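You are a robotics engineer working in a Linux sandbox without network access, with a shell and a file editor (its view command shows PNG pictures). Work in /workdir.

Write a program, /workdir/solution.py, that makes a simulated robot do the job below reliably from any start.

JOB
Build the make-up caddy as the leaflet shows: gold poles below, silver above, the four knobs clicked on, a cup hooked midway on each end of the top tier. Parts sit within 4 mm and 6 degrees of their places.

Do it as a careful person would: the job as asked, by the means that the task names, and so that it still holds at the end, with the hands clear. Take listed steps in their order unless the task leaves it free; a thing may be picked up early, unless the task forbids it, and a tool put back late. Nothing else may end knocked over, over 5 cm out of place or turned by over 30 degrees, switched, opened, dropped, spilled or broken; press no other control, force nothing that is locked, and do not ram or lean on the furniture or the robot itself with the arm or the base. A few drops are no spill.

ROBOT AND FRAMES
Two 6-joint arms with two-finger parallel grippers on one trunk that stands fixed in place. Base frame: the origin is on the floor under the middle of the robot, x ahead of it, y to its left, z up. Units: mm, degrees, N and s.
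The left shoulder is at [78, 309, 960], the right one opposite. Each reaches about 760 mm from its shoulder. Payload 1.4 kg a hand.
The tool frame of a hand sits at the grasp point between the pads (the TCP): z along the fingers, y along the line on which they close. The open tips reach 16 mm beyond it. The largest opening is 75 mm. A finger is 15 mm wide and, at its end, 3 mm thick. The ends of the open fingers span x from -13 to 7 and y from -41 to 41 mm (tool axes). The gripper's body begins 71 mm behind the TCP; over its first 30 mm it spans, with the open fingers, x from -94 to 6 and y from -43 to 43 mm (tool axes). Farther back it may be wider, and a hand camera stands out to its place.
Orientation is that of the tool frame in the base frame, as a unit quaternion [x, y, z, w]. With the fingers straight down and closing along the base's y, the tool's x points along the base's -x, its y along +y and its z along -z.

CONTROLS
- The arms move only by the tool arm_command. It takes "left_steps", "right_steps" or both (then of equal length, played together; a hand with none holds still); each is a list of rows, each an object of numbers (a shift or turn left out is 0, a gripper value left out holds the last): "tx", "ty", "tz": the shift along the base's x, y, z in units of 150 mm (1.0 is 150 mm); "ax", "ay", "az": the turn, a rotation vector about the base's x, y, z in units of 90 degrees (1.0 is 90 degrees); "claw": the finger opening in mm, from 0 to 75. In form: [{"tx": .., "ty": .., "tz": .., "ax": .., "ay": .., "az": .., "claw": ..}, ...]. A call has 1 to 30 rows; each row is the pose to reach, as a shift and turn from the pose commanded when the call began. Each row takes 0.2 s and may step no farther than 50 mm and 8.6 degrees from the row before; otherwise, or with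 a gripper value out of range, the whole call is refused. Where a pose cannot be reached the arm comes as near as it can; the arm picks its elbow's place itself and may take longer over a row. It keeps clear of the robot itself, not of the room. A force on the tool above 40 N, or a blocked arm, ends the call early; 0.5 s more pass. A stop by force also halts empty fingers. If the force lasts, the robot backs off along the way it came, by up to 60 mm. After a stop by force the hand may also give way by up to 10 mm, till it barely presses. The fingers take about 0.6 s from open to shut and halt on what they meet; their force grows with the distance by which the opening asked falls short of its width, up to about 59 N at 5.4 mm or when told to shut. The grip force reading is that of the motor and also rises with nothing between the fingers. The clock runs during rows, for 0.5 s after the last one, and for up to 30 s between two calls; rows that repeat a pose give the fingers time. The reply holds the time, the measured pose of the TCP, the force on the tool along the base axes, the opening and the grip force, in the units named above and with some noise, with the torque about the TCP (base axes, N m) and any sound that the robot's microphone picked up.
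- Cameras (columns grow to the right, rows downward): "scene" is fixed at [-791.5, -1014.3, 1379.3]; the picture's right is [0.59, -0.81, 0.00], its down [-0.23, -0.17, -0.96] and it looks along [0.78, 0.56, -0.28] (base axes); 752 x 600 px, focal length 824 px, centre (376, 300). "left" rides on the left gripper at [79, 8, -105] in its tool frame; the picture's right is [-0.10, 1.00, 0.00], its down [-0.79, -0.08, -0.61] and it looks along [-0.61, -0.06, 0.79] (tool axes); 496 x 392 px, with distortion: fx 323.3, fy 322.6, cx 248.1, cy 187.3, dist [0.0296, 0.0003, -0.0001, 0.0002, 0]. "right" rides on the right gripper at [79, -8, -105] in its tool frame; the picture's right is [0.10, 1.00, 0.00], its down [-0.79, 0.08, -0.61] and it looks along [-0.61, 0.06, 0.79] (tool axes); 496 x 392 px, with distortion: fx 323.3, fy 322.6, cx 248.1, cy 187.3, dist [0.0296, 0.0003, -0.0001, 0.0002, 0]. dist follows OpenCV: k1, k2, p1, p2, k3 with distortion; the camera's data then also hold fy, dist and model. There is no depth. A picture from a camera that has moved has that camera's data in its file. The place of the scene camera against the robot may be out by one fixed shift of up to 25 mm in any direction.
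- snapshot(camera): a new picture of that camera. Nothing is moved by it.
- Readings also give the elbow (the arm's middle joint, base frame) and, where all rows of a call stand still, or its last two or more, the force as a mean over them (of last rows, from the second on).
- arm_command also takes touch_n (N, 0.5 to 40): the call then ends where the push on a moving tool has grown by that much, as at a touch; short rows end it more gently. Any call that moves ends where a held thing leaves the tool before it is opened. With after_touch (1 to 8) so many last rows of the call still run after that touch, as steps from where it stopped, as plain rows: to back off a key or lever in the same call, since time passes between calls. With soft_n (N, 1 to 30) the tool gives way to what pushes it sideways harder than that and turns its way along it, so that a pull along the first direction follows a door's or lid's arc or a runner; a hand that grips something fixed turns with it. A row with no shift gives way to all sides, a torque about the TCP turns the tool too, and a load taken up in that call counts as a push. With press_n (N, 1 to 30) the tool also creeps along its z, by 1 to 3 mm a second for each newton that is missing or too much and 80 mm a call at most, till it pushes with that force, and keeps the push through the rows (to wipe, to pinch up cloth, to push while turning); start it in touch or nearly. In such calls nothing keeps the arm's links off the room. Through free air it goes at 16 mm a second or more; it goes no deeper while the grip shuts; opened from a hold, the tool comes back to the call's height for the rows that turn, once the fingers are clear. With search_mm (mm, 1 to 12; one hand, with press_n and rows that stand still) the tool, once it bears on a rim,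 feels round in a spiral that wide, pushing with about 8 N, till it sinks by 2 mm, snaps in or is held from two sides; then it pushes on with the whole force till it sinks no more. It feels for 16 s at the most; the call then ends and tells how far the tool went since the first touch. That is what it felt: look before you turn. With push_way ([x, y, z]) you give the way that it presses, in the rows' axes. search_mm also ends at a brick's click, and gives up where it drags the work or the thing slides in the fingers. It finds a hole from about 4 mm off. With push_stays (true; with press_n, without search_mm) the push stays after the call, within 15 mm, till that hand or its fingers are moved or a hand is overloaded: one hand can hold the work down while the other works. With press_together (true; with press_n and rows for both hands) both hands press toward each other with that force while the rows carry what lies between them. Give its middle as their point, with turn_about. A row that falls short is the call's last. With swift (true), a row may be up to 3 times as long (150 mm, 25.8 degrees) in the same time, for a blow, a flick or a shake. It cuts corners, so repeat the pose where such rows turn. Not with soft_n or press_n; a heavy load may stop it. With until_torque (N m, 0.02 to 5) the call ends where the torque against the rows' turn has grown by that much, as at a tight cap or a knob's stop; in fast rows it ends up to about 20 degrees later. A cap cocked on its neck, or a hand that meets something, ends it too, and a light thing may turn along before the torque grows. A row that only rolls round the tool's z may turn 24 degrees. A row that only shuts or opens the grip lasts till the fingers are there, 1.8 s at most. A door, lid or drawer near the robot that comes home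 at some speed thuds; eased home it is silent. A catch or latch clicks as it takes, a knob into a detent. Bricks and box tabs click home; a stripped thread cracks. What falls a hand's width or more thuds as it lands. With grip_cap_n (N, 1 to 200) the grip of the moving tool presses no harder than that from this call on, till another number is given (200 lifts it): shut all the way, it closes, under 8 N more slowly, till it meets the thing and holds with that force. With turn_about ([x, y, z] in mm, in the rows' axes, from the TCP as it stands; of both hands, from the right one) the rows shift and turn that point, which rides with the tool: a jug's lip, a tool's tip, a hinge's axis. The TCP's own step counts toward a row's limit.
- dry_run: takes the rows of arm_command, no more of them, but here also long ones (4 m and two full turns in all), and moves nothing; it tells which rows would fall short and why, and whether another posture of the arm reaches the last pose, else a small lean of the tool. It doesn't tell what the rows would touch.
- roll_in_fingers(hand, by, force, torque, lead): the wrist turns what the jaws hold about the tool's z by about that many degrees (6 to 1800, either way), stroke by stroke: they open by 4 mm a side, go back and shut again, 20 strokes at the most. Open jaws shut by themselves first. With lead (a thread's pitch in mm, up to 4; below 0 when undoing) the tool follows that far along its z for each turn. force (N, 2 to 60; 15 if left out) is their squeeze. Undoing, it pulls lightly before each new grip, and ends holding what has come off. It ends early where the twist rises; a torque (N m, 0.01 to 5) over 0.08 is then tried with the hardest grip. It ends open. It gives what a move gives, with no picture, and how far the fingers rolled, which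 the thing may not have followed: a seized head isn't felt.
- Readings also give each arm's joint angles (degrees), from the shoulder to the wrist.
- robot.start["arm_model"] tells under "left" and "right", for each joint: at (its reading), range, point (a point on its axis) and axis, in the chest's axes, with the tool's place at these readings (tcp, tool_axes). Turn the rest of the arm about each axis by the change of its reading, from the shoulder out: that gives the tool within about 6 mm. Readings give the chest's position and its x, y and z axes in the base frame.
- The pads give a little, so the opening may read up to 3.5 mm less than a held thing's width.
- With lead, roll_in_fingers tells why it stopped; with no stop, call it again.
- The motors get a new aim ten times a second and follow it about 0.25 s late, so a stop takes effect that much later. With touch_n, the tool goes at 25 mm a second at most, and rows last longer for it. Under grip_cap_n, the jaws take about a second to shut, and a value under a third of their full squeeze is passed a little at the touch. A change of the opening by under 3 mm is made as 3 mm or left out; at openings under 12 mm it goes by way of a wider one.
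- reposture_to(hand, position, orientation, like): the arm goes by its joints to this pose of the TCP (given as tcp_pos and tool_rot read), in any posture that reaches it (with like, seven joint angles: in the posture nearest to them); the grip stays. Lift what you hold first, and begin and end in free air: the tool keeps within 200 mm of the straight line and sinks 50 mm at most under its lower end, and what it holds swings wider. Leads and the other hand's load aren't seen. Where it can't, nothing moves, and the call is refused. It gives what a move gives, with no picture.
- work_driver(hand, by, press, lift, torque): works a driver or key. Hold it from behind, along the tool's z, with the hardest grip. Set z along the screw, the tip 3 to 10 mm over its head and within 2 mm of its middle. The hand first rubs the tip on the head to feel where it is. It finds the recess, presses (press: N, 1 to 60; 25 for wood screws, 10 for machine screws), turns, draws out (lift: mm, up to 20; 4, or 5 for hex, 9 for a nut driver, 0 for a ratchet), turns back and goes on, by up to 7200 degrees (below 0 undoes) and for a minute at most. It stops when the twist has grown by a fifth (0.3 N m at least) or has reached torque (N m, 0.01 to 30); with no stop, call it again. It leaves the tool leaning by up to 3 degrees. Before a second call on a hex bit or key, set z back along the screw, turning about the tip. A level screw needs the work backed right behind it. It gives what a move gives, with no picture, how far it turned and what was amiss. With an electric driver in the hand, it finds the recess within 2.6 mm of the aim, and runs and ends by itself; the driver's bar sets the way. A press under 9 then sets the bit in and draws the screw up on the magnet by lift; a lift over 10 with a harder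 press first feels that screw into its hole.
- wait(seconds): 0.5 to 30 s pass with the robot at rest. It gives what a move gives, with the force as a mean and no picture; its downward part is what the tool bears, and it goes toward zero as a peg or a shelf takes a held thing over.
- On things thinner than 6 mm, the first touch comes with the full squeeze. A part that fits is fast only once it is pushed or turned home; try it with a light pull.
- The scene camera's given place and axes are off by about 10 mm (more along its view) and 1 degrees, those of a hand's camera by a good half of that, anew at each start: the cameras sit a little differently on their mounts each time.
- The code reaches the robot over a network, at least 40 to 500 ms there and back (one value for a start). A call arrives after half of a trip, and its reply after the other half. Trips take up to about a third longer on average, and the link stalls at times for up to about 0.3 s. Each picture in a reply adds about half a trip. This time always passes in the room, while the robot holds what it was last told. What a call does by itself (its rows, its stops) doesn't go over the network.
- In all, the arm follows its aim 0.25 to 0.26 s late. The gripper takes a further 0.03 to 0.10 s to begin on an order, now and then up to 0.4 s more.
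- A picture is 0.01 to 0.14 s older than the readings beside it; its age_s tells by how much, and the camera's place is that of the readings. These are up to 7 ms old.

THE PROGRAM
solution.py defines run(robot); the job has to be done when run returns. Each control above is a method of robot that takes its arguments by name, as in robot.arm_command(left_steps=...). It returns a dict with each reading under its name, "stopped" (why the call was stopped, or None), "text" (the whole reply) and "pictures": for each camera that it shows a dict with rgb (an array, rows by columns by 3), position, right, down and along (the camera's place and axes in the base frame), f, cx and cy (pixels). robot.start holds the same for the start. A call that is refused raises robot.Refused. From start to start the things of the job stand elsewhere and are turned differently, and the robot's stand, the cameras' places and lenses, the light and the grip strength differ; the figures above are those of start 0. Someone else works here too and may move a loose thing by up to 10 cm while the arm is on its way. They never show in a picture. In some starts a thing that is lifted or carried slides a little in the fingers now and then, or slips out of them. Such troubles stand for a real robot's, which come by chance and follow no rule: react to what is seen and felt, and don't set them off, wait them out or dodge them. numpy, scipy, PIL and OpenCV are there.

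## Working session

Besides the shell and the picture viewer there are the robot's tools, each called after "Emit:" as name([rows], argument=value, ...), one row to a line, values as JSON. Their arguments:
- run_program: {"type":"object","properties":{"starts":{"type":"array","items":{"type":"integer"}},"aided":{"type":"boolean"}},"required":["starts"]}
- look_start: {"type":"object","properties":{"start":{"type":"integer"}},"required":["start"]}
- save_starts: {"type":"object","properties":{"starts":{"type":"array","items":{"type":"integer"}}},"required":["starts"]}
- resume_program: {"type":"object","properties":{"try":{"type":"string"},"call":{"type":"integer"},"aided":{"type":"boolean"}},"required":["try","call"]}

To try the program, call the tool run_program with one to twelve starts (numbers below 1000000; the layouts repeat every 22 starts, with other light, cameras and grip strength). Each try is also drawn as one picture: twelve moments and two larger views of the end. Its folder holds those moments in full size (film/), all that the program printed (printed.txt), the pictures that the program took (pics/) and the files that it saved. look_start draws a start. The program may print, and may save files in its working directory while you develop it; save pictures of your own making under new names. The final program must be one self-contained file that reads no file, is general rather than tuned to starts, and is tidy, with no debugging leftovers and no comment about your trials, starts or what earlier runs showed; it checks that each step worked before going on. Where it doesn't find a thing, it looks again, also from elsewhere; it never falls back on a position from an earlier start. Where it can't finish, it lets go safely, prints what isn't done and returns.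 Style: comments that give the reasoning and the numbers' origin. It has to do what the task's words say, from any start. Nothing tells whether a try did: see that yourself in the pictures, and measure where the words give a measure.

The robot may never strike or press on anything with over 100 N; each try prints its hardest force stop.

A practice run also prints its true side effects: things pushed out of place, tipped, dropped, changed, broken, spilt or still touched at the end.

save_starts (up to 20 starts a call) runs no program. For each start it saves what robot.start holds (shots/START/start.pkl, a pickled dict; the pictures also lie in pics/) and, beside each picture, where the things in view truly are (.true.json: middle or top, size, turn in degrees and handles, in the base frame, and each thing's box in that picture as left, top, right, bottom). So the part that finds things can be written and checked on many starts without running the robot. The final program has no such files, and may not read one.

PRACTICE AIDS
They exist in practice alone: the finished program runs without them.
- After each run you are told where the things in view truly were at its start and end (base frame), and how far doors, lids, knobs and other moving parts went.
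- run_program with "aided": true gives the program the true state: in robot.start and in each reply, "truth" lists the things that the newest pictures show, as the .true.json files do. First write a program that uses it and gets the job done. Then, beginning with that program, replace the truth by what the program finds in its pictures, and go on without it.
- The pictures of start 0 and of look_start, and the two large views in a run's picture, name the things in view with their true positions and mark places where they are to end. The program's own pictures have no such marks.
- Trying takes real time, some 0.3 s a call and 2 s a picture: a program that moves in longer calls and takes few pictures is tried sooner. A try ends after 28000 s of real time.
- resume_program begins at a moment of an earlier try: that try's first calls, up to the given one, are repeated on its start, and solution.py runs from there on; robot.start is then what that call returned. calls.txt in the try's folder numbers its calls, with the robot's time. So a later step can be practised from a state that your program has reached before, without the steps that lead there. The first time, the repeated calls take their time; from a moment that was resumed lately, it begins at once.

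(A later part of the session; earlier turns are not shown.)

```bash
cd /workdir; ls runs/019_start36 | head -30; wc -l runs/019_start36/log.txt; tail -120 runs/019_start36/log.txt | cut -c1-260
```

```text
caddy_used.py
calls.log
calls.txt
ck
film
film.png
lk
log.txt
ov
pics
printed.txt
rec.pkl
solution.py
truth.log
1634 runs/019_start36/log.txt
1576 1802       merit knob 0.88 73 0.63
1576 1802     look ((knob 0.83))
1576 1802   seated [0.0 -0.4 -0.0 0.1 -0.0 0.0] snap
1577 1802 done knob 4 cpu 331.77 rss 368
1577 1802 == cup 1
1577 1802  direct (inf 0.27) left
1581 1808       merit cup 0.81 114 0.89
1581 1808     look ((cup 0.78))
1581 1808   pick cup [-0.2 0.1 -0.0 -0.0 0.0 0.8]
1585 1812       merit cup 0.66 151 0.84
1585 1812     look ((cup 0.65))
1585 1812   pick cup [-0.2 0.1 -0.1 -0.0 -0.0 0.6]
1588 1816   at [0.5 -0.1 0.5 -0.0 -0.2 0.1] [-0.4 0.8 1.2]
1589 1818   width 2.20 2.00
1591 1819       merit cup 0.83 144 0.84
1591 1819     look ((cup 0.81))
1591 1819   held [-1.4 -0.1 0.2 -0.4 0.3 -0.4] 2.20
1591 1819   watch -0.05 201 [-17.9 -234.4 112.7] False
1595 1828       merit tier 0.75 115 0.96
1595 1828     look ((tier 0.73))
1599 1832       merit cup 0.68 204 0.86
1599 1832       merit tier 0.88 164 0.94
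1599 1832     look ((cup 0.67) (tier 0.86))
1599 1832   hover [-1.8 -0.1 0.2 -0.0 0.9 -0.1]
1604 1837       merit cup 0.61 180 0.80
1604 1837       merit tier 0.85 164 0.91
1604 1837     look ((cup 0.61) (tier 0.83))
1604 1837     watched 24.00 190.60
1604 1837   gap 12 [0.4 9.4 24.3 -0.3 -0.0 0.3] [-0.0 0.3 -0.4 -0.2 -0.1 0.3]
1608 1840     kept cup 0.56 168 0.61 171 3.46 7.72
1608 1840       merit cup 0.56 168 0.73
1608 1840       merit tier 0.87 156 0.88
1608 1840     look ((cup 0.56) (tier 0.84))
1608 1840     watched 22.00 188.00
1608 1840   gap 3 [0.5 1.9 17.9 -0.3 -0.2 0.2] [0.3 0.0 0.1 -0.1 -0.0 0.2]
1610 1844   push [-0.0 0.7 -5.7 0.3 0.3 0.3] 977.90 [0.2 -0.6 0.5] -0.63 
1611 1845   push [0.6 0.6 -5.3 0.1 0.0 -0.0] 972.55 [1.7 -0.3 -0.1] -0.88 
1612 1846   push [-0.3 0.1 -4.1 0.2 0.0 -0.2] 968.40 [-0.6 0.6 0.4] -0.01 
1613 1847   push [2.6 -2.1 -1.0 -0.7 -1.2 -0.2] 967.37 [0.0 1.1 5.5] 3.93 
1614 1848   eased [0.6 1.5 3.0 0.1 0.0 0.1] [-1.9 1.7 -1.1] True 
1618 1851     kept cup 0.75 129 0.77 128 1.37 2.66
1618 1851       merit cup 0.75 129 0.74
1618 1851     look ((cup 0.73))
1618 1851   seated [-0.4 -1.0 -0.8 -3.2 0.6 -0.8] 
1619 1851 done cup 1 cpu 340.44 rss 368
1619 1851 == cup 2
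1619 1851  direct (1.63) right
1623 1862       merit cup 0.81 121 0.87
1623 1862     look ((cup 0.79))
1623 1862   pick cup [-0.6 0.6 -0.0 0.0 0.0 -0.5]
1627 1866     refit cup 0.57 159 0.67 156 0.00 16.70
1627 1866       merit cup 0.67 156 0.86
1627 1866     look ((cup 0.66))
1627 1866   pick cup [-0.2 -0.7 -1.1 0.1 0.6 -1.0]
1631 1870   at [0.1 -0.1 0.1 -0.0 0.1 -0.1] [-0.4 -0.7 -0.1]
1632 1872   width 2.20 2.00
1634 1873       merit cup 0.77 132 0.85
1634 1873     look ((cup 0.75))
1634 1873   held [-1.6 0.4 -0.3 0.5 -0.3 0.9] 2.20
1634 1873   watch -0.02 181 [-110.4 201.3 106.5] False
1638 1879       merit tier 0.80 104 0.97
1638 1879     look ((tier 0.77))
1642 1884       merit cup 0.68 204 0.86
1642 1884       merit tier 0.63 146 0.95
1642 1884     look ((cup 0.67) (tier 0.63))
1642 1884   hover [-1.9 0.5 -0.9 1.0 0.6 0.7]
1647 1888       merit cup 0.66 170 0.79
1647 1888       merit tier 0.59 150 0.92
1647 1888     look ((cup 0.65) (tier 0.59))
1647 1888     watched 9.61 107.00
1647 1888   gap 12 [-1.0 -8.1 25.5 0.2 -0.1 0.3] [-0.5 0.7 0.3 0.0 -0.1 0.1]
1651 1892       merit cup 0.69 166 0.74
1651 1892       merit tier 0.67 139 0.90
1651 1892     look ((cup 0.68) (tier 0.65))
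1651 1892     watched 18.00 110.00
1651 1892   gap 3 [0.2 -1.8 16.4 0.1 -0.4 0.0] [0.5 0.0 -0.1 0.2 -0.4 -0.0]
1652 1894   push [0.8 -0.1 -5.7 -0.1 0.2 0.0] 978.32 [-1.4 -0.1 -0.7] -0.61 
1653 1896   push [0.6 0.0 -3.8 -0.0 0.3 -0.1] 974.48 [0.3 0.3 0.6] 0.64 
1654 1897   push [0.8 -0.1 -5.8 0.1 -0.1 0.0] 968.64 [0.0 -0.4 1.1] -0.19 
1655 1898   push [2.8 1.4 -1.1 0.5 -1.2 0.0] 967.52 [0.0 -1.3 8.4] 3.46 
1656 1898   eased [1.6 0.5 2.6 0.0 -0.1 -0.2] [-0.1 -1.2 -1.1] True 
1660 1901       merit cup 0.81 143 0.72
1660 1901     look ((cup 0.79))
1660 1901   seated [-0.4 -0.8 -0.4 2.1 0.8 -0.3] 
1661 1901 done cup 2 cpu 347.39 rss 368
1674 1918       merit base 0.84 139 0.60
1674 1918       merit gold pole 0.88 17 0.18
1674 1918       merit gold pole 0.94 38 0.19
1674 1918       merit gold pole 0.63 54 0.36
1674 1918       merit gold pole 0.76 65 0.38
1674 1918       merit tier 0.97 217 0.78
1674 1918       merit silver pole 0.69 51 1
1674 1918       merit silver pole 0.87 30 1
1674 1918       merit silver pole 0.92 95 1
1674 1918       merit silver pole 0.93 84 1
1674 1918       merit tier 0.77 371 0.86
1674 1918       merit knob 0.89 115 0.76
1674 1918       merit knob 0.86 84 0.69
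1674 1918       merit knob 0.82 124 0.73
1674 1918       merit cup 0.81 198 0.72
1674 1918       merit cup 0.72 212 0.63
1674 1918   review base 0.82 [-1.2 -2.6 0.9 -0.2 -0.2 -1.6]
1674 1918   review gold pole 0.39 [0.5 0.3 -0.2 0.6 0.1 0.0]
1674 1918   review gold pole 0.38 [0.1 -1.2 -0.0 -0.5 -0.0 -0.0]
1674 1918   review gold pole 0.46 [0.2 -0.1 -0.3 0.3 -0.3 0.0]
1674 1918   review gold pole 0.57 [1.4 0.0 -0.4 0.3 -1.1 0.0]
1674 1918   review tier 0.95 [0.1 -0.1 0.2 -0.0 -0.1 0.1]
1674 1918   review silver pole 0.66 [-2.4 -0.1 -0.4 0.5 0.3 0.0]
1674 1918   review silver pole 0.78 [0.4 0.1 -0.0 0.2 -0.2 0.0]
1674 1918   review silver pole 0.88 [0.2 0.1 -0.2 -0.1 -0.4 0.0]
1674 1918   review silver pole 0.88 [-0.2 0.5 -0.4 0.2 -1.4 0.0]
1674 1918   review tier 0.77 [-1.6 -0.0 0.2 -0.0 0.4 -0.9]
1674 1918   review knob 0.86 [0.6 -0.6 0.5 0.3 -0.4 0.0]
1674 1918   review knob 0.82 [-0.0 -0.7 0.2 -0.4 -0.6 0.0]
1674 1918   review knob 0.80 [0.6 -0.1 -0.1 1.1 -1.5 0.0]
1674 1918   review cup 0.79 [0.9 -1.6 -0.6 -4.0 -0.9 -1.3]
1674 1918   review cup 0.71 [0.6 -0.3 -0.2 2.0 -0.8 -0.4]
1675 1918 done inspection cpu 353.24 rss 368
1678 1928 done leaving cpu 353.30 rss 368
1681 1933 done leaving cpu 353.37 rss 368
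```

```bash
cd /workdir; cat dev/src/90_job.py
```

```text
# -------------------------------------------------------------------------------------- the job

# A place in the caddy: the leaflet's step, the part's kind, which place carries it, its pose on that
# carrier, and how far it slides from first touch to home.
Place = collections.namedtuple("Place", "name step kind carrier T depth")
TRIES = 8               # for each place
TIDY_BEFORE = "base", "gold pole 1", "silver pole 1", "upper tier"      # each time, some part has made way
# How far out a cup keeps at these heights: its bottom passes well outside the tier's rim, its 6 mm slot
# comes down over the middle of the 2 mm wall, and only then does it go up against the wall.
CUP_WAY = (5, 9, 19, 25), (0, 2, 2, 9)


def caddy_places():
    """In the leaflet's order. The base will stand with its +y side away from the robot; the corners
    on that side come first, as the near poles would be in the way of the hand."""
    def corners(step, kind, carrier, z, depth):
        return [Place(f"{kind.name} {k}", step, kind, carrier, shift(*xy, z), depth) for k, xy in enumerate(CORNERS, 1)]

    gold_pin, silver_pin = GOLD_TIP - GOLD_SHOULDER, SILVER_TIP - SILVER_SHOULDER
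    cup = shift(-TRAY_X - CUP_X, 0, TIER_RIM - CUP_RIM)     # against the wall, where it hangs upright
    places = [Place("base", 1, BASE, None, np.eye(4), 0),
              *corners(2, GOLD, "base", SOCKET_FLOOR, SOCKET_TOP - SOCKET_FLOOR),
              Place("lower tier", 3, TIER, "base", shift(z=SOCKET_FLOOR + GOLD_SHOULDER), gold_pin),
              *corners(4, SILVER, "lower tier", BOSS_TOP, gold_pin - BOSS_TOP),
              Place("upper tier", 5, TIER, "lower tier", shift(z=BOSS_TOP + SILVER_SHOULDER), silver_pin),
              *corners(6, KNOB, "upper tier", BOSS_TOP, silver_pin - BOSS_TOP),
              *(Place(f"cup {k + 1}", 6, CUP, "upper tier", turn(Z, 180 * k) @ cup, CUP_RIM - LIP_END) for k in (0, 1))]
    return {place.name: place for place in places}


PLACES = caddy_places()


def pose_in_caddy(place):
    return place.T if place.carrier is None else pose_in_caddy(PLACES[place.carrier]) @ place.T


def nearest_likeness(kind, T, wanted):
    """The likeness of T that is turned most nearly like `wanted`."""
    if kind in (GOLD, SILVER, KNOB):
        M = inverse(T) @ wanted
        return T @ turn(Z, math.degrees(math.atan2(M[Y, X] - M[X, Y], M[X, X] + M[Y, Y])))
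    return max(likenesses(kind, T), key=lambda L: np.trace(L[:3, :3].T @ wanted[:3, :3]))


def miss(thing, goal):
    """The step from the goal to where the thing is."""
    return step_between(goal, nearest_likeness(thing.kind, thing.T, goal))


class Builder(Bench):
    def __init__(self, robot):
        super().__init__(robot)
        self.filled = {}                        # place name -> the part in it
        self.failures = collections.Counter()   # by place name
        self.patience, self.site = PATIENCE, None
        self.setbacks = 0                       # how often the present step has failed before
        self.picked_at = {}                     # part -> the pose from which it was last taken
        self.raked = False                      # whether a part has been drawn nearer since the last tidying

    @property
    def whim(self):
        """How much chance goes into the choices, lest a failure repeat itself."""
        return 0.02 + 0.4 * self.setbacks

    def loose(self, *kinds):
        return [part for part in self.parts if part in self.known and part not in self.filled.values()
                and (part.kind in kinds or not kinds)]

    def goal(self, place):
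        return self.site if place.carrier is None else self.filled[place.carrier].T @ place.T

    def caddy_cloud(self):
        """Points on the finished caddy."""
        site = self.base.T if self.filled else self.site
        return np.concatenate([apply(site @ pose_in_caddy(place), place.kind.skin) for place in PLACES.values()])[::2]

    def sits(self, thing, place):
        """The task allows 4 mm and 6 degrees."""
        off = miss(thing, self.goal(place))
        return norm(thing.middle - apply(self.goal(place), thing.kind.shape.middle)) < 3.5 and norm(off[3:]) < 5.5

    # ---------------------------------------------------------------------------------- handling

    def approach(self, arm, tool, height, opening):
        """Takes the hand to a height above a pose of the tool; from there it will go straight down and up."""
        self.make_room(arm, [arm.joints_for(tool)], opening)
        if not self.travel(arm, arm.joints_for(shift(z=height) @ tool), None if self.held_by(arm) else opening):
            raise Trouble(f"there is no free way for the {arm.name} arm")
        arm.opening, arm.way_up = opening, tool[Z, 3] + height

    def rise(self, arm):
        self.servo(arm, shift(z=arm.way_up - arm.T[Z, 3]) @ arm.T, 4)
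        arm.way_up = None

    def pick(self, move):
        arm, thing, grasp = move.arm, move.thing, move.grasp
        if thing.parent is arm:
            return

        def start():
            return nearest_likeness(thing.kind, thing.T, move.start) @ grasp.swing

        self.approach(arm, start() @ grasp.T, HOVER[thing.kind], grasp.opening)
        thing.loosen((1.5, 1.5, 0.2), (0.3, 0.3, 1.5))
        for height, tolerance in ((22, 2), (0, 0.9)):
            self.look([arm], thing, least=max(GONE, 0.45 - 0.08 * self.setbacks))
            self.suspect = thing.middle
            note("  pick", thing.kind.name, miss(thing, move.start))
            if norm(miss(thing, move.start)[:3]) > 8:
                raise Trouble(f"the {thing.kind.name} has moved")
            self.servo(arm, shift(z=height) @ start() @ grasp.T, tolerance, 2 if height else 8)
        note("  at", step_between(arm.T, start() @ grasp.T), arm.force)
        if norm(step_between(arm.T, start() @ grasp.T)[:3]) > 5:
            raise Trouble(f"the hand does not get down to the {thing.kind.name}")
        self.grip(arm, 0, 20 if grasp.width > 40 else 200)         # gently across the thin cup
        note("  width", arm.width, grasp.width)
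        if not max(0.8, grasp.width - 4) < arm.width < grasp.width + 3:
            raise Trouble(f"the grip missed the {thing.kind.name}")
        self.suspect, self.picked_at[thing] = None, thing.T
        held = inverse(arm.T) @ start()
        held[Y, 3] -= (held @ grasp.T)[Y, 3]                        # the jaws have centred it
        thing.put(arm, arm.T @ held, (1.5, 0.5, 1.5), (1.5, 3, 1.5), arm.T @ shift(z=8))
        down = arm.T
        self.rise(arm)
        if thing.kind not in (BASE, TIER):
            self.look([arm], thing)
        elif self.settle([self.view(arm)], [thing])[thing] < 0.4:       # better put back than dropped on the way
            arm.way_up = arm.T[Z, 3]
            self.servo(arm, down, 3)
            self.lose(thing)
            raise Trouble(f"the {thing.kind.name} hangs badly in the fingers")
        note("  held", untwist(thing.guess.T @ grasp.T), arm.width)

    def check_hold(self, move):
        """A part that has slid or swivelled in the fingers may need another plan."""
        thing, space = move.thing, self.space(without=move.thing)
        if grasp_costs(move.arm, space, thing.kind, [present_grasp(thing)], move.goal[None], slack=SLACK) == np.inf:
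            raise Trouble(f"the {thing.kind.name} has shifted in the fingers")

    def release(self, arm, parent, T, *doubt):
        self.held_by(arm).put(parent, T, *doubt)
        self.grip(arm, arm.opening)
        self.rise(arm)

    def steer(self, arm, T, ahead):
        """Moves the command by the step from the real tool to T, and on by another step."""
        step = ahead + step_between(arm.reading, arm.reading_for(T))
        arm.sent = stepped(arm.sent, step)
        self.shift_by(arm, step, 3)
        note("  push", step_between(T, arm.T), arm.T[Z, 3], arm.force, arm.reading[Z, 3] - arm.sent[Z, 3], self.heard)

    def lower(self, arm, tool, height, lowest):
        """Goes down a line in steps till the held part bears. Gives the force that it then bears with.
        Friction alone accounts for about 3 N in the force reading and 4 mm of lag."""
        arm.sent, idle = arm.reading, arm.force[Z]
        while arm.force[Z] - idle < 4.5 and arm.reading[Z, 3] - arm.sent[Z, 3] < 8 and height() > lowest:
            self.steer(arm, tool(height()), np.array([0, 0, -5, 0, 0, 0]))
        return arm.force[Z] - idle

    def ease(self, arm, T):
        """Takes the load off by sending the command back the way it came, to where the tool is at T."""
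        back = step_between(arm.sent, arm.reading_for(T))
        count = math.ceil(max(norm(back[:3]) / 8, norm(back[3:]) / 3))
        self.command(arm, [stepped(arm.sent, back * (k + 1) / count) for k in range(count)], origin=arm.sent)

    def set_down(self, move):
        arm, thing = move.arm, move.thing

        def tool(height):
            return shift(z=height) @ move.goal @ inverse(thing.guess.T)

        self.check_hold(move)
        self.approach(arm, tool(0), HOVER[thing.kind], move.grasp.opening)
        self.shake(thing, 1.5)
        seen = self.settle([self.view(arm)], [thing])[thing] > GONE
        self.check_hold(move)
        if seen:
            self.servo(arm, tool(8), 1.5)
            self.shake(thing, 0.5)
            self.settle([self.view(arm)], [thing])
        self.lower(arm, tool, lambda: miss(thing, move.goal)[Z], 0.5)
        note("  down", miss(thing, move.goal), arm.force)
        self.release(arm, self.mat, move.goal, (3, 3, 0.3), (0.5, 0.5, 8))
        self.look([arm], thing)
        note("  rests", miss(thing, move.goal))

    def rake(self, move, thing):
        """Draws a part that lies too far out toward the shoulder, with the foot of the held pole. The pole
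        leans as little as its reach allows, lest it wedge the part. Where the part ends up is seen later."""
        arm, pole, space = move.arm, move.thing, self.space(without=thing)
        inward, points = unit((shoulder(arm.side) - thing.middle) * [1, 1, 0]), apply(thing.T, thing.kind.skin)
        # The foot comes down 9 mm beyond the part, and passes 5 mm above what that lies on.
        foot = thing.middle + inward * (((points - thing.middle) @ inward).min() - POLE_RADIUS - 9)
        foot[Z] = points[:, Z].min() + 5
        stroke = np.arange(15, 91, 15)[:, None] * inward
        ahead = points[::20] + stroke[:, None]
        stroke = stroke[np.minimum.accumulate((space.distance(ahead, 0.0) > 5) & (space.height(ahead) > -3)).all(1)]
        lean, spin = grid(range(0, 26, 5), range(0, 360, 10))
        poses = shift(*foot) @ turn(Z, math.degrees(math.atan2(inward[Y], inward[X]))) @ turn(Y, lean) @ turn(Z, spin)
        costs = lean / 6 + sum(grasp_costs(arm, space, pole.kind, [present_grasp(pole)], shift(*step) @ poses)[:, 0]
                               for step in (np.zeros(3), *stroke[-1:]))
        note("  rake", thing.middle, len(stroke), costs.min(), lean[costs.argmin()], spin[costs.argmin()])
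        if costs.min() == np.inf or len(stroke) < 2:
            return
        start, believed = poses[costs.argmin()], thing.middle
        self.approach(arm, start @ inverse(pole.guess.T), HOVER[pole.kind], move.grasp.opening)
        self.shake(pole, 1.5)
        thing.loosen((1.5, 1.5, 0.2), (0.3, 0.3, 1.5))
        self.look([arm], pole, thing)
        if norm(thing.middle - believed) > 12:
            raise Trouble(f"the {thing.kind.name} has moved")
        tool = shift(*thing.middle - believed) @ start @ inverse(pole.guess.T)
        self.lose(thing)
        self.raked = True
        for step in (np.zeros(3), *stroke):
            if not self.servo(arm, shift(*step) @ tool, 2, 3):
                break
            note("  stroke", step_between(shift(*step) @ tool, arm.T), arm.force)
        self.rise(arm)

    def watch(self, move, place, stay):
        """Sends the free hand to where it sees the joint from the side, clear of the worker's way down.
        `stay` is what it is worth to spare it the journey."""
        worker, watcher, tool = move.arm, self.other(move.arm), move.goal @ inverse(move.thing.guess.T)
        # A press sends the command some 45 mm beyond the tool, and the robot keeps the arms apart there, too.
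        way = worker.joints_for(shift(z=[0, HOVER[place.kind], -45 if place.kind is KNOB else -15]) @ tool)
        big = place.kind is TIER
        target = apply(move.goal, [[0, 0, 15 if big else place.depth + (25 if place.kind is CUP else 4)]])
        space = self.space().plus(*(arm_cloud(worker, q, move.grasp.opening, self.load(worker)) for q in way))
        q, cameras = viewpoints(watcher, space, target, (230, 330) if big else (150, 320), (-5, 50))
        q, cameras = np.r_[q, [watcher.q]], np.r_[cameras, [watcher.T @ watcher.mount.T]]
        seen = apply(inverse(cameras), target)[:, 0]
        toward, own = cameras[:, :3, 3] - target, (tool @ worker.mount.T)[:3, 3] - target[0]
        crossing = abs(cross(unit(toward * [1, 1, 0]), unit(own * [1, 1, 0]))[:, Z])
        free = line_of_sight(self.space().plus(arm_cloud(worker, way[0], worker.width)), cameras, target, 16)[:, 0]
        shown = watcher.lens.shows(watcher.lens.pixels(seen), seen[:, Z]) & (abs(unit(seen)[:, X]) < 0.3)
        crowded = self.space(around=worker).clearance(watcher, q, 75) < 15      # the worker would have to make room
        merit = (crossing - norm(toward) / 300 - abs(unit(toward)[:, Z] - 0.5) - norm((q - watcher.q) * SWING) / 4000
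                 + 2 * free + 3 * shown - 0.4 * crowded + RANDOM.uniform(0, self.whim / 3, len(q)))
        merit[-1] += stay - 9 * (space.clearance(watcher, watcher.q, watcher.width) < 15)
        note("  watch", merit.max() - 5, len(q), toward[merit.argmax()], crowded[merit.argmax()])
        for k in np.argsort(-merit)[:3]:
            if k == len(q) - 1 or self.travel(watcher, q[k], 75, polite=worker.way_up is None):
                break

    def look_at_joint(self, move, place):
        """One camera cannot tell depth, so the watcher goes elsewhere if it makes out too little."""
        watcher = self.other(move.arm)
        for again in range(3):
            if again:
                self.watch(move, place, -2)
            self.look(self.arms, move.thing, self.filled[place.carrier])
            theirs = [s for s in self.seen if s.view.chain[-1] is watcher.mount]
            on_part = math.prod(agreement(theirs, move.thing))      # how many points lie on edges
            on_caddy = math.prod(agreement(theirs, *self.riders(self.base)))
            note("    watched", on_part, on_caddy)
            if (on_part > 6 and on_caddy > 15) or self.setbacks >= TRIES / 2:
                return
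        raise Trouble(f"the {watcher.name} hand finds no view of the {place.kind.name}")

    def push_home(self, arm, place, tool, height):
        """Lowers the held part till it bears, and presses a knob on till it snaps. Gives whether that
        worked. Under load the soft wrist would drag the light caddy sideways, so each step also steers
< truncated lines 265-334 >
...  if not thing.seated:
            if place.kind is KNOB or not self.sits(thing, place):
                raise Trouble(f"the {thing.kind.name} does not sit right")
            self.seat(thing, place)

    def seat(self, thing, place):
        """The fits hold a part more exactly than a picture can tell; only a cup has play."""
        carrier = self.filled[place.carrier]
        thing.put(carrier, *((thing.T, 1, 1.5) if place.kind is CUP else (self.goal(place), 0.4, 0.4)))
        thing.seated, self.filled[place.name] = True, thing

    # ---------------------------------------------------------------------------------- planning

    def resting_spots(self, thing, space, count=90):
        """Free places on the mat, the roomiest of many random ones. A tier may hang over the edge."""
        kind, rest = thing.kind, resting_poses(thing.kind)[thing.kind in (GOLD, SILVER)]
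        x, y, yaw = (RANDOM.uniform(-limit, limit, 2000) for limit in (MAT_X, MAT_Y, 180))
        spots = self.mat.T @ shift(x, y) @ turn(Z, yaw) @ rest
        spots = spots[spots[:, X, 3] < 580 + kind.shape.radius]
        points = apply(spots, kind.skin[::len(kind.skin) // 100])
        spare = 35 if kind is TIER else -3
        on_mat = (abs(apply(inverse(self.mat.T), points)[..., :2]) < [MAT_X + spare, MAT_Y + spare]).all((1, 2))
        room = space.distance(points[on_mat], 15.0).min(1) + 15
        for tray in self.known:         # a flat part could lie inside a tray without being near its skin
            if tray.kind in (BASE, TIER) and tray is not thing:
                room[box_distance(spots[on_mat, :3, 3], tray.T, (TRAY_X, TRAY_Y, 50)) < 0] = 0
        order = np.argsort(-np.minimum(room, 25 if kind is TIER else 40), kind="stable")    # more room is of no use
        return spots[on_mat][order[:min(count, (room > 12).sum())]]

    def stopover(self, thing, goal):
        """The best move that puts a thing down somewhere, to be taken anew."""
        space = self.space(without=thing)
        later = space if thing is self.base else space.plus(self.caddy_cloud())
        spots = self.resting_spots(thing, later)
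        if not len(spots):
            return Move(np.inf, thing, None, None, None, None)
        move = detour(self.arms, ways_to_hold(self.arms, thing, space, self.whim, True), thing, goal, spots, space,
                      later if thing.kind in (KNOB, CUP) else space)
        return last_resort(thing, spots, space) if move.cost == np.inf and thing.parent in self.arms else move

    def put_aside(self, move):
        note(" detour", move.cost, move.arm and move.arm.name, move.arm and move.goal[:3, 3])
        if move.cost == np.inf:
            self.suspect = None if move.thing.parent in self.arms else move.thing.middle
            raise Trouble(f"no grasp brings the {move.thing.kind.name} to its place")
        self.pick(move)
        self.set_down(move)

    def fetch(self, things, goal, afresh):
        """Picks up the handiest of the things in a grasp that reaches the goal, if need be after stopovers.
        One that is in a hand already goes first; `afresh` has it put down and taken anew."""
        for thing in things:
            if thing.parent in self.arms:
                things = [thing]
                if afresh:
                    self.put_aside(self.stopover(thing, goal))
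        for _ in range(4):
            moves = []
            for thing in things:
                space = self.space(without=thing)
                moves.append(direct_move(ways_to_hold(self.arms, thing, space, self.whim), thing, goal, space))
            move = min(moves, key=lambda m: (m.cost, norm(m.thing.middle - goal[:3, 3])))
            note(" direct", [m.cost for m in moves], move.arm.name)
            stop = self.stopover(move.thing, goal) if move.cost > 6 else move      # 6: within mm of a limit
            if move.cost < stop.cost + 1:
                self.pick(move)
                return move
            self.put_aside(stop)
            things = [move.thing]
        raise Trouble(f"no grasp brings the {things[0].kind.name} to its place")

    def choose_site(self):
        """Where the caddy is to stand: across the robot's front, near enough for both arms, its feet
        on the mat, clear of poles, pegs and tiers, and with few small parts to clear away."""
        x, y = grid(np.arange(-100, 100, 5), np.arange(-60, 61, 5))
        sites = self.mat.T @ shift(x, y) @ turn(Z, -90)
        costs = abs(sites[:, X, 3] - 430) / 40 + abs(sites[:, Y, 3]) / 40
        feet = np.array([[x, y, 4] for x, y in CORNERS])
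        for thing in self.known[1:]:
            points = apply(inverse(sites), apply(thing.T, thing.kind.skin[::len(thing.kind.skin) // 40 + 1]))
            if thing.kind is PEG:
                costs += 20 * (norm(points[:, :, None] - feet).min((1, 2)) < 14)
            elif thing is not self.base and thing.parent not in self.arms:
                gap = norm(np.maximum(abs(points[..., :2]) - [TRAY_X, TRAY_Y], 0)).min(1)
                costs += 0.4 * (gap < 40) if thing.kind in (KNOB, CUP) else 20 * (gap < 8) + np.exp(-gap / 15)
        self.site = sites[costs.argmin()]
        note("site", self.site[:3, 3], costs.min())

    def too_far(self, thing):
        """Whether a part lies so far out that even on a bare table a hand would be at its very limits."""
        if min(norm((thing.middle - shoulder(side))[:2]) for side in SIDES.values()) < 650:
            return False
        ways = ways_to_hold(self.arms, thing, Space(self.mat.T, [], self.floor), makeshift=True)
        return min(costs.min() for _, _, costs, _, _ in ways) > 5

    def tidy(self):
        """Takes away the small parts that lie on the site, and those that the caddy would put out of reach."""
        caddy = self.caddy_cloud()
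        for thing in sorted(self.loose(CUP, KNOB), key=lambda thing: thing.parent not in self.arms):
            ways = ways_to_hold(self.arms, thing, self.space(without=thing).plus(caddy))
            cost = min(costs.min() for _, _, costs, _, _ in ways)
            gap = box_distance(thing.middle, self.site, (TRAY_X, TRAY_Y, 50)) - thing.kind.shape.radius
            under = not self.filled and gap < 15
            note("prepare", thing.kind.name, thing.middle, under, cost)
            if under or cost > 4 or thing.parent in self.arms:
                goals = [self.site @ pose_in_caddy(place) for place in PLACES.values() if place.kind is thing.kind]
                move = self.stopover(thing, min(goals, key=lambda T: norm(T[:3, 3] - thing.middle)))
                if under or move.cost < np.inf:
                    self.put_aside(move)

    def fill(self, place):
        note("==", place.name)
        if not self.loose(place.kind):
            self.search(None)
        if not self.loose(place.kind):
            raise Trouble(f"no {place.kind.name} is to be found", PATIENCE / 6)
        if not any(thing.parent in self.arms for thing in self.loose(place.kind)):
            if place.kind is BASE:
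                self.choose_site()
            if (place.name in TIDY_BEFORE or self.raked) and self.setbacks < TRIES / 2:
                self.tidy()
                self.raked = False
        # Under the press a knob slides in the pads and the wrist gives, so the fingers need room below.
        goal = self.goal(place) @ shift(z=-2.5 * (place.kind is KNOB))
        move = self.fetch(self.loose(place.kind), goal, self.setbacks % 3 == 2)
        if place.kind in (GOLD, SILVER) and not self.setbacks:
            for thing in filter(self.too_far, self.loose(KNOB, CUP)):
                self.rake(move, thing)
        if place.kind is not BASE:
            return self.insert(move, place)
        self.set_down(move)
        off = miss(self.base, self.site)
        if norm(off[:3]) > 12 or norm(off[3:5]) > 2:
            raise Trouble("the base does not stand right")
        self.base.put(self.mat, nearest_likeness(BASE, self.base.T, self.site), (1, 1, 0.3), (0.2, 0.2, 0.5))
        self.filled[place.name] = self.base

    # -------------------------------------------------------------------------- checks and rescue

    def refind_caddy(self, views, area):
        """A caddy that has been shifted is found again by its topmost tray."""
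        tray = [thing for thing in self.filled.values() if thing.kind in (BASE, TIER)][-1]
        if self.settle(views, [tray])[tray] < 0.45:
            rest = [thing for thing in self.known if not thing.rides_on(self.base)]
            starts = rough_poses(views, tray.kind, area, tray.T[Z, 3], rest, 2)
            for T in itertools.islice(self.find(tray.kind, views, starts, rest), 1):
                x, y, _, _, _, yaw = step_between(tray.T, nearest_likeness(tray.kind, T, tray.T))
                moved = stepped(self.base.T, np.array([x, y, 0, 0, 0, yaw]))
                self.base.put(self.mat, moved, (3, 3, 0.5), (0.3, 0.3, 2))
                if len(self.filled) == 1:
                    self.filled.clear()

    def review(self, views, things):
        """Makes sure of the things. A part of the last step that sits badly becomes loose again, and a
        loose one that the pictures leave in doubt becomes missing. Gives the merits."""
        top = max((PLACES[name].step for name in self.filled), default=0)
        for thing in things:
            thing.loosen(*((1, 1.5) if thing.seated else (0.5, 0.5)))
        places, merits = {thing: PLACES[name] for name, thing in self.filled.items()}, self.settle(views, things)
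        for thing, merit in merits.items():
            place = places.get(thing)
            note("  review", thing.kind.name, merit, place and miss(thing, self.goal(place)))
            if place and place.step == top and (merit < GONE or place.kind is CUP and not self.sits(thing, place)):
                thing.seated, place = False, None
                del self.filled[places[thing].name]
            if not place and (merit < 0.49 or thing.kind is CUP):       # a cup fits fairly well any way round
                self.lose(thing)
        return merits

    def search(self, around):
        """Looks round a place where something was amiss, and all over the table if parts are still missing."""
        count, area = len(self.belief.guesses), self.ground(20, around, 170)
        things = [thing for thing in self.parts if thing in self.known and thing.parent not in self.arms
                  and (around is None or norm((thing.middle - around)[:2]) < 130 + thing.kind.shape.radius)]
        spots = np.concatenate([self.ground(35, around, 170)] + [thing.middle + 15 * BALL[:2] for thing in things])
        views = self.tour(spots, 12 if around is None else 6, (260, 420))
        if self.filled and self.base in things:
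            self.refind_caddy(views, area)
        merits = self.review(views, things)
        hints = []
        for thing in self.missing():        # it may have dropped back where it came from, or into a place nearby
            goals = [self.goal(place) for place in PLACES.values() if place.kind is thing.kind
                     and place.carrier in self.filled and place.name not in self.filled]
            poses = [T for T in goals if norm((T[:3, 3] - thing.middle)[:2]) < 60] + [thing.T]
            hints += [(thing.kind, T) for T in poses + ([self.picked_at[thing]] if thing in self.picked_at else [])]
        self.find_missing(views, area, hints)
        # Where nothing better has turned up, a doubtful pose is kept after all.
        self.known += [thing for thing in self.missing() if merits.get(thing, 0) > GONE + 0.1]
        self.belief.forget_from(count)
        self.suspect = None
        if self.missing() and around is not None:
            self.search(None)

    def recover(self):
        """After trouble: the hands come up, and what is in doubt is looked at."""
        for arm in self.arms:
            if arm.way_up is not None:
                if not self.held_by(arm):
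                    self.grip(arm, arm.opening)
                self.rise(arm)
        if self.suspect is None:
            return
        # A part that fails again and again may be a chance match, so it has to stand up to rivals all over the table.
        doubted = [thing for thing in self.loose() if self.setbacks in (2, 4, 6) and thing.parent not in self.arms
                   and norm(thing.middle - self.suspect) < 1]
        for thing in doubted:
            self.letdowns.append(thing.middle)
            self.lose(thing)
        self.search(None if doubted else self.suspect)

    def inspect(self):
        """Looks at the caddy from all round."""
        count, things = len(self.belief.guesses), list(self.filled.values())
        spots = np.concatenate([thing.middle + 10 * BALL[:2] for thing in things if thing.kind not in (BASE, TIER)])
        self.shake(self.base, 1)
        self.review(self.tour(spots, 4, (230, 330)), things)
        self.belief.forget_from(count)

    def next_place(self):
        """The first open place of the leaflet's current step that has not been given up."""
        places = [place for place in PLACES.values() if place.name not in self.filled]
        places = [place for place in places if place.step == places[0].step and self.failures[place.name] < TRIES]
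        return places[0] if places and self.patience > 0 else None

    def attempt(self, name, action):
        self.setbacks = self.failures[name]
        try:
            self.recover()
            action()
        except (Trouble, self.robot.Refused, ValueError, cv2.error) as trouble:     # the last two: unusable pictures
            print(f"{name}: {trouble}")
            note("TROUBLE", name, trouble)
            self.failures[name] += 1
            self.patience -= getattr(trouble, "weight", 1)

    def build(self):
        while self.floor > self.mat.T[Z, 3] and self.patience > 0:
            self.attempt("survey", self.survey)
        for _ in range(3):
            while place := self.next_place():
                self.attempt(place.name, lambda: self.next_place() is place and self.fill(place))
            if len(self.filled) > 1 and self.patience > 0:
                self.attempt("inspection", self.inspect)
            if not self.next_place():
                break

    def finish(self):
        """Puts down what a hand still holds and takes the hands clear."""
        for arm, _ in itertools.product(self.arms, range(3)):
            self.suspect = None
            if thing := self.held_by(arm):
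                self.attempt("letting go", lambda: self.put_aside(self.stopover(thing, thing.T)))
        for arm in self.arms:
            self.suspect = None
            self.attempt("leaving", lambda: self.travel(arm, self.homes[arm]))


def run(robot):
    builder = Builder(robot)
    builder.build()
    builder.finish()
    undone = [name for name in PLACES if name not in builder.filled]
    print("Not done: " + ", ".join(undone) if undone else "The caddy is built.")
```

```bash
cd /workdir; sed -n 260,340p dev/src/90_job.py; grep -n -E "^[0-9]+ [0-9]+ (==|TROUBLE|done)" runs/019_start36/log.txt | cut -c1-160
```

```text
        raise Trouble(f"the {watcher.name} hand finds no view of the {place.kind.name}")

    def push_home(self, arm, place, tool, height):
        """Lowers the held part till it bears, and presses a knob on till it snaps. Gives whether that
        worked. Under load the soft wrist would drag the light caddy sideways, so each step also steers
        back onto the line, and in the end the command goes back the way it came."""
        self.heard = ""
        newtons = self.lower(arm, tool, height, -6)
        home, bearing = -6 < height() < max(3.5, place.depth / 3), height() + FLEX * newtons
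        if home and place.kind is KNOB:
            for newtons in [5] + [3] * 10:              # it takes about 14 N; the task names 30 at the most
                if not self.snapped() and arm.force[Z] < 30 and height() > -30 * FLEX - 4:
                    self.steer(arm, tool(height()), arm.lead_for(newtons))
            home, bearing = self.snapped(), bearing - 1.5
        self.ease(arm, tool(bearing))
        note("  eased", miss(self.held_by(arm), self.goal(place)), arm.force, home, self.heard)
        return home

    def snapped(self):
        return max(self.heard.rfind("snap"), self.heard.rfind("click")) > self.heard.rfind("pop")

    def line_up(self, move, place, tool, goal):
        """Steers the held part to 3 mm short of its first touch. Gives whether it met nothing on the way."""
        for gap in (12, 3, 3, 3):
            if not self.servo(move.arm, tool(place.depth + gap), 0.8 if gap < 5 else 2):
                return False
            self.shake(move.thing, 0.4)
            believed = miss(move.thing, goal())
            self.look_at_joint(move, place)
            note("  gap", gap, miss(move.thing, goal()), miss(move.thing, goal()) - believed)
            if gap < 5 and norm(miss(move.thing, goal()) - believed) < 1:
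                break
        return self.servo(move.arm, tool(place.depth + 3), 0.8, 6)

    def insert(self, move, place):
        arm, thing, carrier = move.arm, move.thing, self.filled[place.carrier]
        both, aside, hover = [arm, self.other(arm)], np.zeros(2), max(HOVER[thing.kind], place.depth + 18)

        def goal():
            return nearest_likeness(place.kind, self.goal(place), move.goal)

        def height():
            return miss(thing, goal())[Z]

        def tool(z):
            out = np.interp(z, *CUP_WAY) if place.kind is CUP else 0
            return shift(*aside * (z > place.depth - 4), z) @ goal() @ shift(-out) @ inverse(thing.guess.T)

        self.check_hold(move)
        self.watch(move, place, 0.1)
        self.shake(self.base, 1)
        self.look(both[1:], carrier)
        self.approach(arm, shift(z=-hover) @ tool(hover), hover, move.grasp.opening)
        for attempt in range(4):
            self.shake(thing, 1.5 + attempt)
            self.look(both, thing, carrier)
            self.check_hold(move)
            note("  hover", untwist(thing.guess.T @ move.grasp.T))
            if self.line_up(move, place, tool, goal) and self.push_home(arm, place, tool, height):
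                break
            note("  missed", miss(thing, goal()), arm.force)
            self.servo(arm, shift(z=max(place.depth + 14 - height(), 12)) @ arm.T, 3)
            self.shake(self.base, 1)
            if norm(arm.force) > BUMP:      # up here it can only be the watcher that is in the way
                self.go_home(both[1])
            aside = 1.2 * attempt * unit(RANDOM.normal(size=2))     # in case the pictures mislead
        else:
            raise Trouble(f"the {thing.kind.name} does not go home")
        self.release(arm, carrier, goal(), 1.5, 2.5)
        self.shake(self.base, 1)
        if place.kind is KNOB and self.snapped():       # pulling at it now would lift the tier
            self.seat(thing, place)
        self.look(both, thing)
        note("  seated", miss(thing, goal()), self.heard)
        if not thing.seated:
            if place.kind is KNOB or not self.sits(thing, place):
                raise Trouble(f"the {thing.kind.name} does not sit right")
            self.seat(thing, place)

    def seat(self, thing, place):
        """The fits hold a part more exactly than a picture can tell; only a cup has play."""
13:61 58 done survey cpu 48.35 rss 368
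14:61 58 == base
106:175 232 done base cpu 71.53 rss 368
107:175 232 == gold pole 1
153:223 286 done gold pole 1 cpu 81.36 rss 368
154:223 286 == gold pole 2
193:268 335 done gold pole 2 cpu 90.20 rss 368
194:268 335 == gold pole 3
234:316 386 done gold pole 3 cpu 100.49 rss 368
235:316 386 == gold pole 4
275:371 453 done gold pole 4 cpu 109.81 rss 368
276:371 453 == lower tier
316:417 502 done lower tier cpu 117.57 rss 368
317:417 502 == silver pole 1
363:460 550 done silver pole 1 cpu 127.94 rss 368
364:460 550 == silver pole 2
404:508 609 done silver pole 2 cpu 139.47 rss 368
405:508 609 == silver pole 3
445:555 664 done silver pole 3 cpu 150.45 rss 368
446:555 664 == silver pole 4
485:603 716 done silver pole 4 cpu 159.92 rss 368
486:603 716 == upper tier
531:647 764 done upper tier cpu 168.20 rss 368
532:647 764 == knob 1
568:688 814 TROUBLE knob 1 the left arm was held back from the robot itself
569:689 814 done knob 1 cpu 175.66 rss 368
570:691 817 == knob 1
666:785 915 TROUBLE knob 1 the knob does not go home
667:786 915 done knob 1 cpu 189.71 rss 368
668:787 916 == knob 1
802:910 1038 TROUBLE knob 1 the knob does not go home
803:911 1038 done knob 1 cpu 214.11 rss 368
804:912 1039 == knob 1
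926:1022 1165 TROUBLE knob 1 the knob does not go home
927:1023 1165 done knob 1 cpu 228.32 rss 368
928:1024 1166 == knob 1
954:1049 1196 TROUBLE knob 1 the left arm was held back from the robot itself
955:1050 1196 done knob 1 cpu 233.67 rss 368
956:1052 1199 == knob 1
1101:1187 1362 TROUBLE knob 1 the knob does not go home
1102:1188 1362 done knob 1 cpu 257.02 rss 368
1103:1189 1364 == knob 1
1225:1301 1495 TROUBLE knob 1 the knob does not go home
1226:1302 1495 done knob 1 cpu 278.77 rss 368
1227:1303 1496 == knob 1
1358:1427 1634 TROUBLE knob 1 the knob does not go home
1359:1428 1634 done knob 1 cpu 301.02 rss 368
1360:1429 1635 == knob 2
1391:1461 1671 done knob 2 cpu 305.25 rss 368
1392:1461 1671 == knob 3
1433:1503 1721 done knob 3 cpu 312.18 rss 368
1434:1503 1721 == knob 4
1454:1525 1751 TROUBLE knob 4 the knob has shifted in the fingers
1455:1526 1751 done knob 4 cpu 317.47 rss 368
1456:1526 1751 == knob 4
1518:1577 1802 done knob 4 cpu 331.77 rss 368
1519:1577 1802 == cup 1
1559:1619 1851 done cup 1 cpu 340.44 rss 368
1560:1619 1851 == cup 2
1599:1661 1901 done cup 2 cpu 347.39 rss 368
1632:1675 1918 done inspection cpu 353.24 rss 368
1633:1678 1928 done leaving cpu 353.30 rss 368
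1634:1681 1933 done leaving cpu 353.37 rss 368
```

```bash
cd /workdir; cat dev/lg.py; head -c 1500 runs/019_start36/truth.log; echo; wc runs/019_start36/truth.log
```

```text
"""lg.py RUN START A B : log and calls between call numbers A and B, merged"""
import sys,re
run,st,a,b=sys.argv[1],sys.argv[2],int(sys.argv[3]),int(sys.argv[4]); d=f'/workdir/runs/{run}_start{st}/' if run!='sim' else f'/workdir/tmp/sim_{st}/'
L=[]
for k,f in enumerate(('calls.log','log.txt')):
    for n,l in enumerate(open(d+f)):
        w=l.split()
        if w and w[0].isdigit() and a<=int(w[0])<=b and 'dry_run' not in l and (' merit ' not in l or '-m' in sys.argv):
            l=l.replace('arm_command ','').replace('{\'grip_cap_n\': ','cap').replace(', ',' ')
            if k==0 and '-l' in sys.argv: continue
            L.append((int(w[0]),k,n,' '.join([w[0]]+l.split()[2:])[:200]))
for x in sorted(L): print(('  > ' if x[1]==0 else '')+x[3])
61 survey | base [547 -136 775] y79 t0 | tier [580 179 767] y64 t0 | tier [548 -364 767] y-87 t0 | gold [319 236 813] y-87 t0 | silver [352 -453 797] y-87 t0 | gold [321 184 813] y-87 t0 | silver [349 -401 797] y-87 t0 | gold [324 132 813] y-87 t0 | silver [347 -349 797] y-87 t0 | gold [326 80 813] y-87 t0 | silver [344 -297 797] y-87 t0 | cup [338 -1 776] y159 t0 | cup [423 -334 776] y-95 t0 | knob [395 85 764] y136 t83 | knob [394 23 764] y-87 t83 | knob [423 -237 764] y130 t83
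175 base | base [424 -44 775] y92 t0 | tier [580 179 767] y64 t0 | tier [548 -364 767] y-87 t0 | gold [319 236 813] y-87 t0 | silver [352 -453 797] y-87 t0 | gold [321 184 813] y-87 t0 | silver [349 -401 797] y-87 t0 | gold [324 132 813] y-87 t0 | silver [347 -349 797] y-87 t0 | gold [326 80 813] y-87 t0 | silver [344 -297 797] y-87 t0 | cup [429 132 776] y164 t0 | cup [423 -334 776] y-95 t0 | knob [416 209 764] y-111 t83 | knob [490 253 764] y-61 t83 | knob [423 -237 764] y130 t83
223 gold pole 1 | base [424 -44 775] y92 t0 | tier [580 179 767] y64 t0 | tier [548 -364 767] y-87 t0 | gold [319 236 813] y-87 t0 | silver [352 -453 797] y-87 t0 | gold [321 184 813] y-87 t0 | silver [349 -401 797] y-87 t0 | gold [324 132 813] y-87 t0 | silver [347 -349 797] y-87 t0 | gold [476 -131 833] y-132 t0 | silver [344 -297 797] y-87 t0 | cup [429 132 776] y164 t0 | cup [423 -334 776] y-95 t0 | knob [416 209 764] y-111 t83 | knob [490 253 764] y-61 t83 | knob [423 -237 764] y130 t83
268 gold pole 2 | base [424 -45
   29  3296 14052 runs/019_start36/truth.log
```

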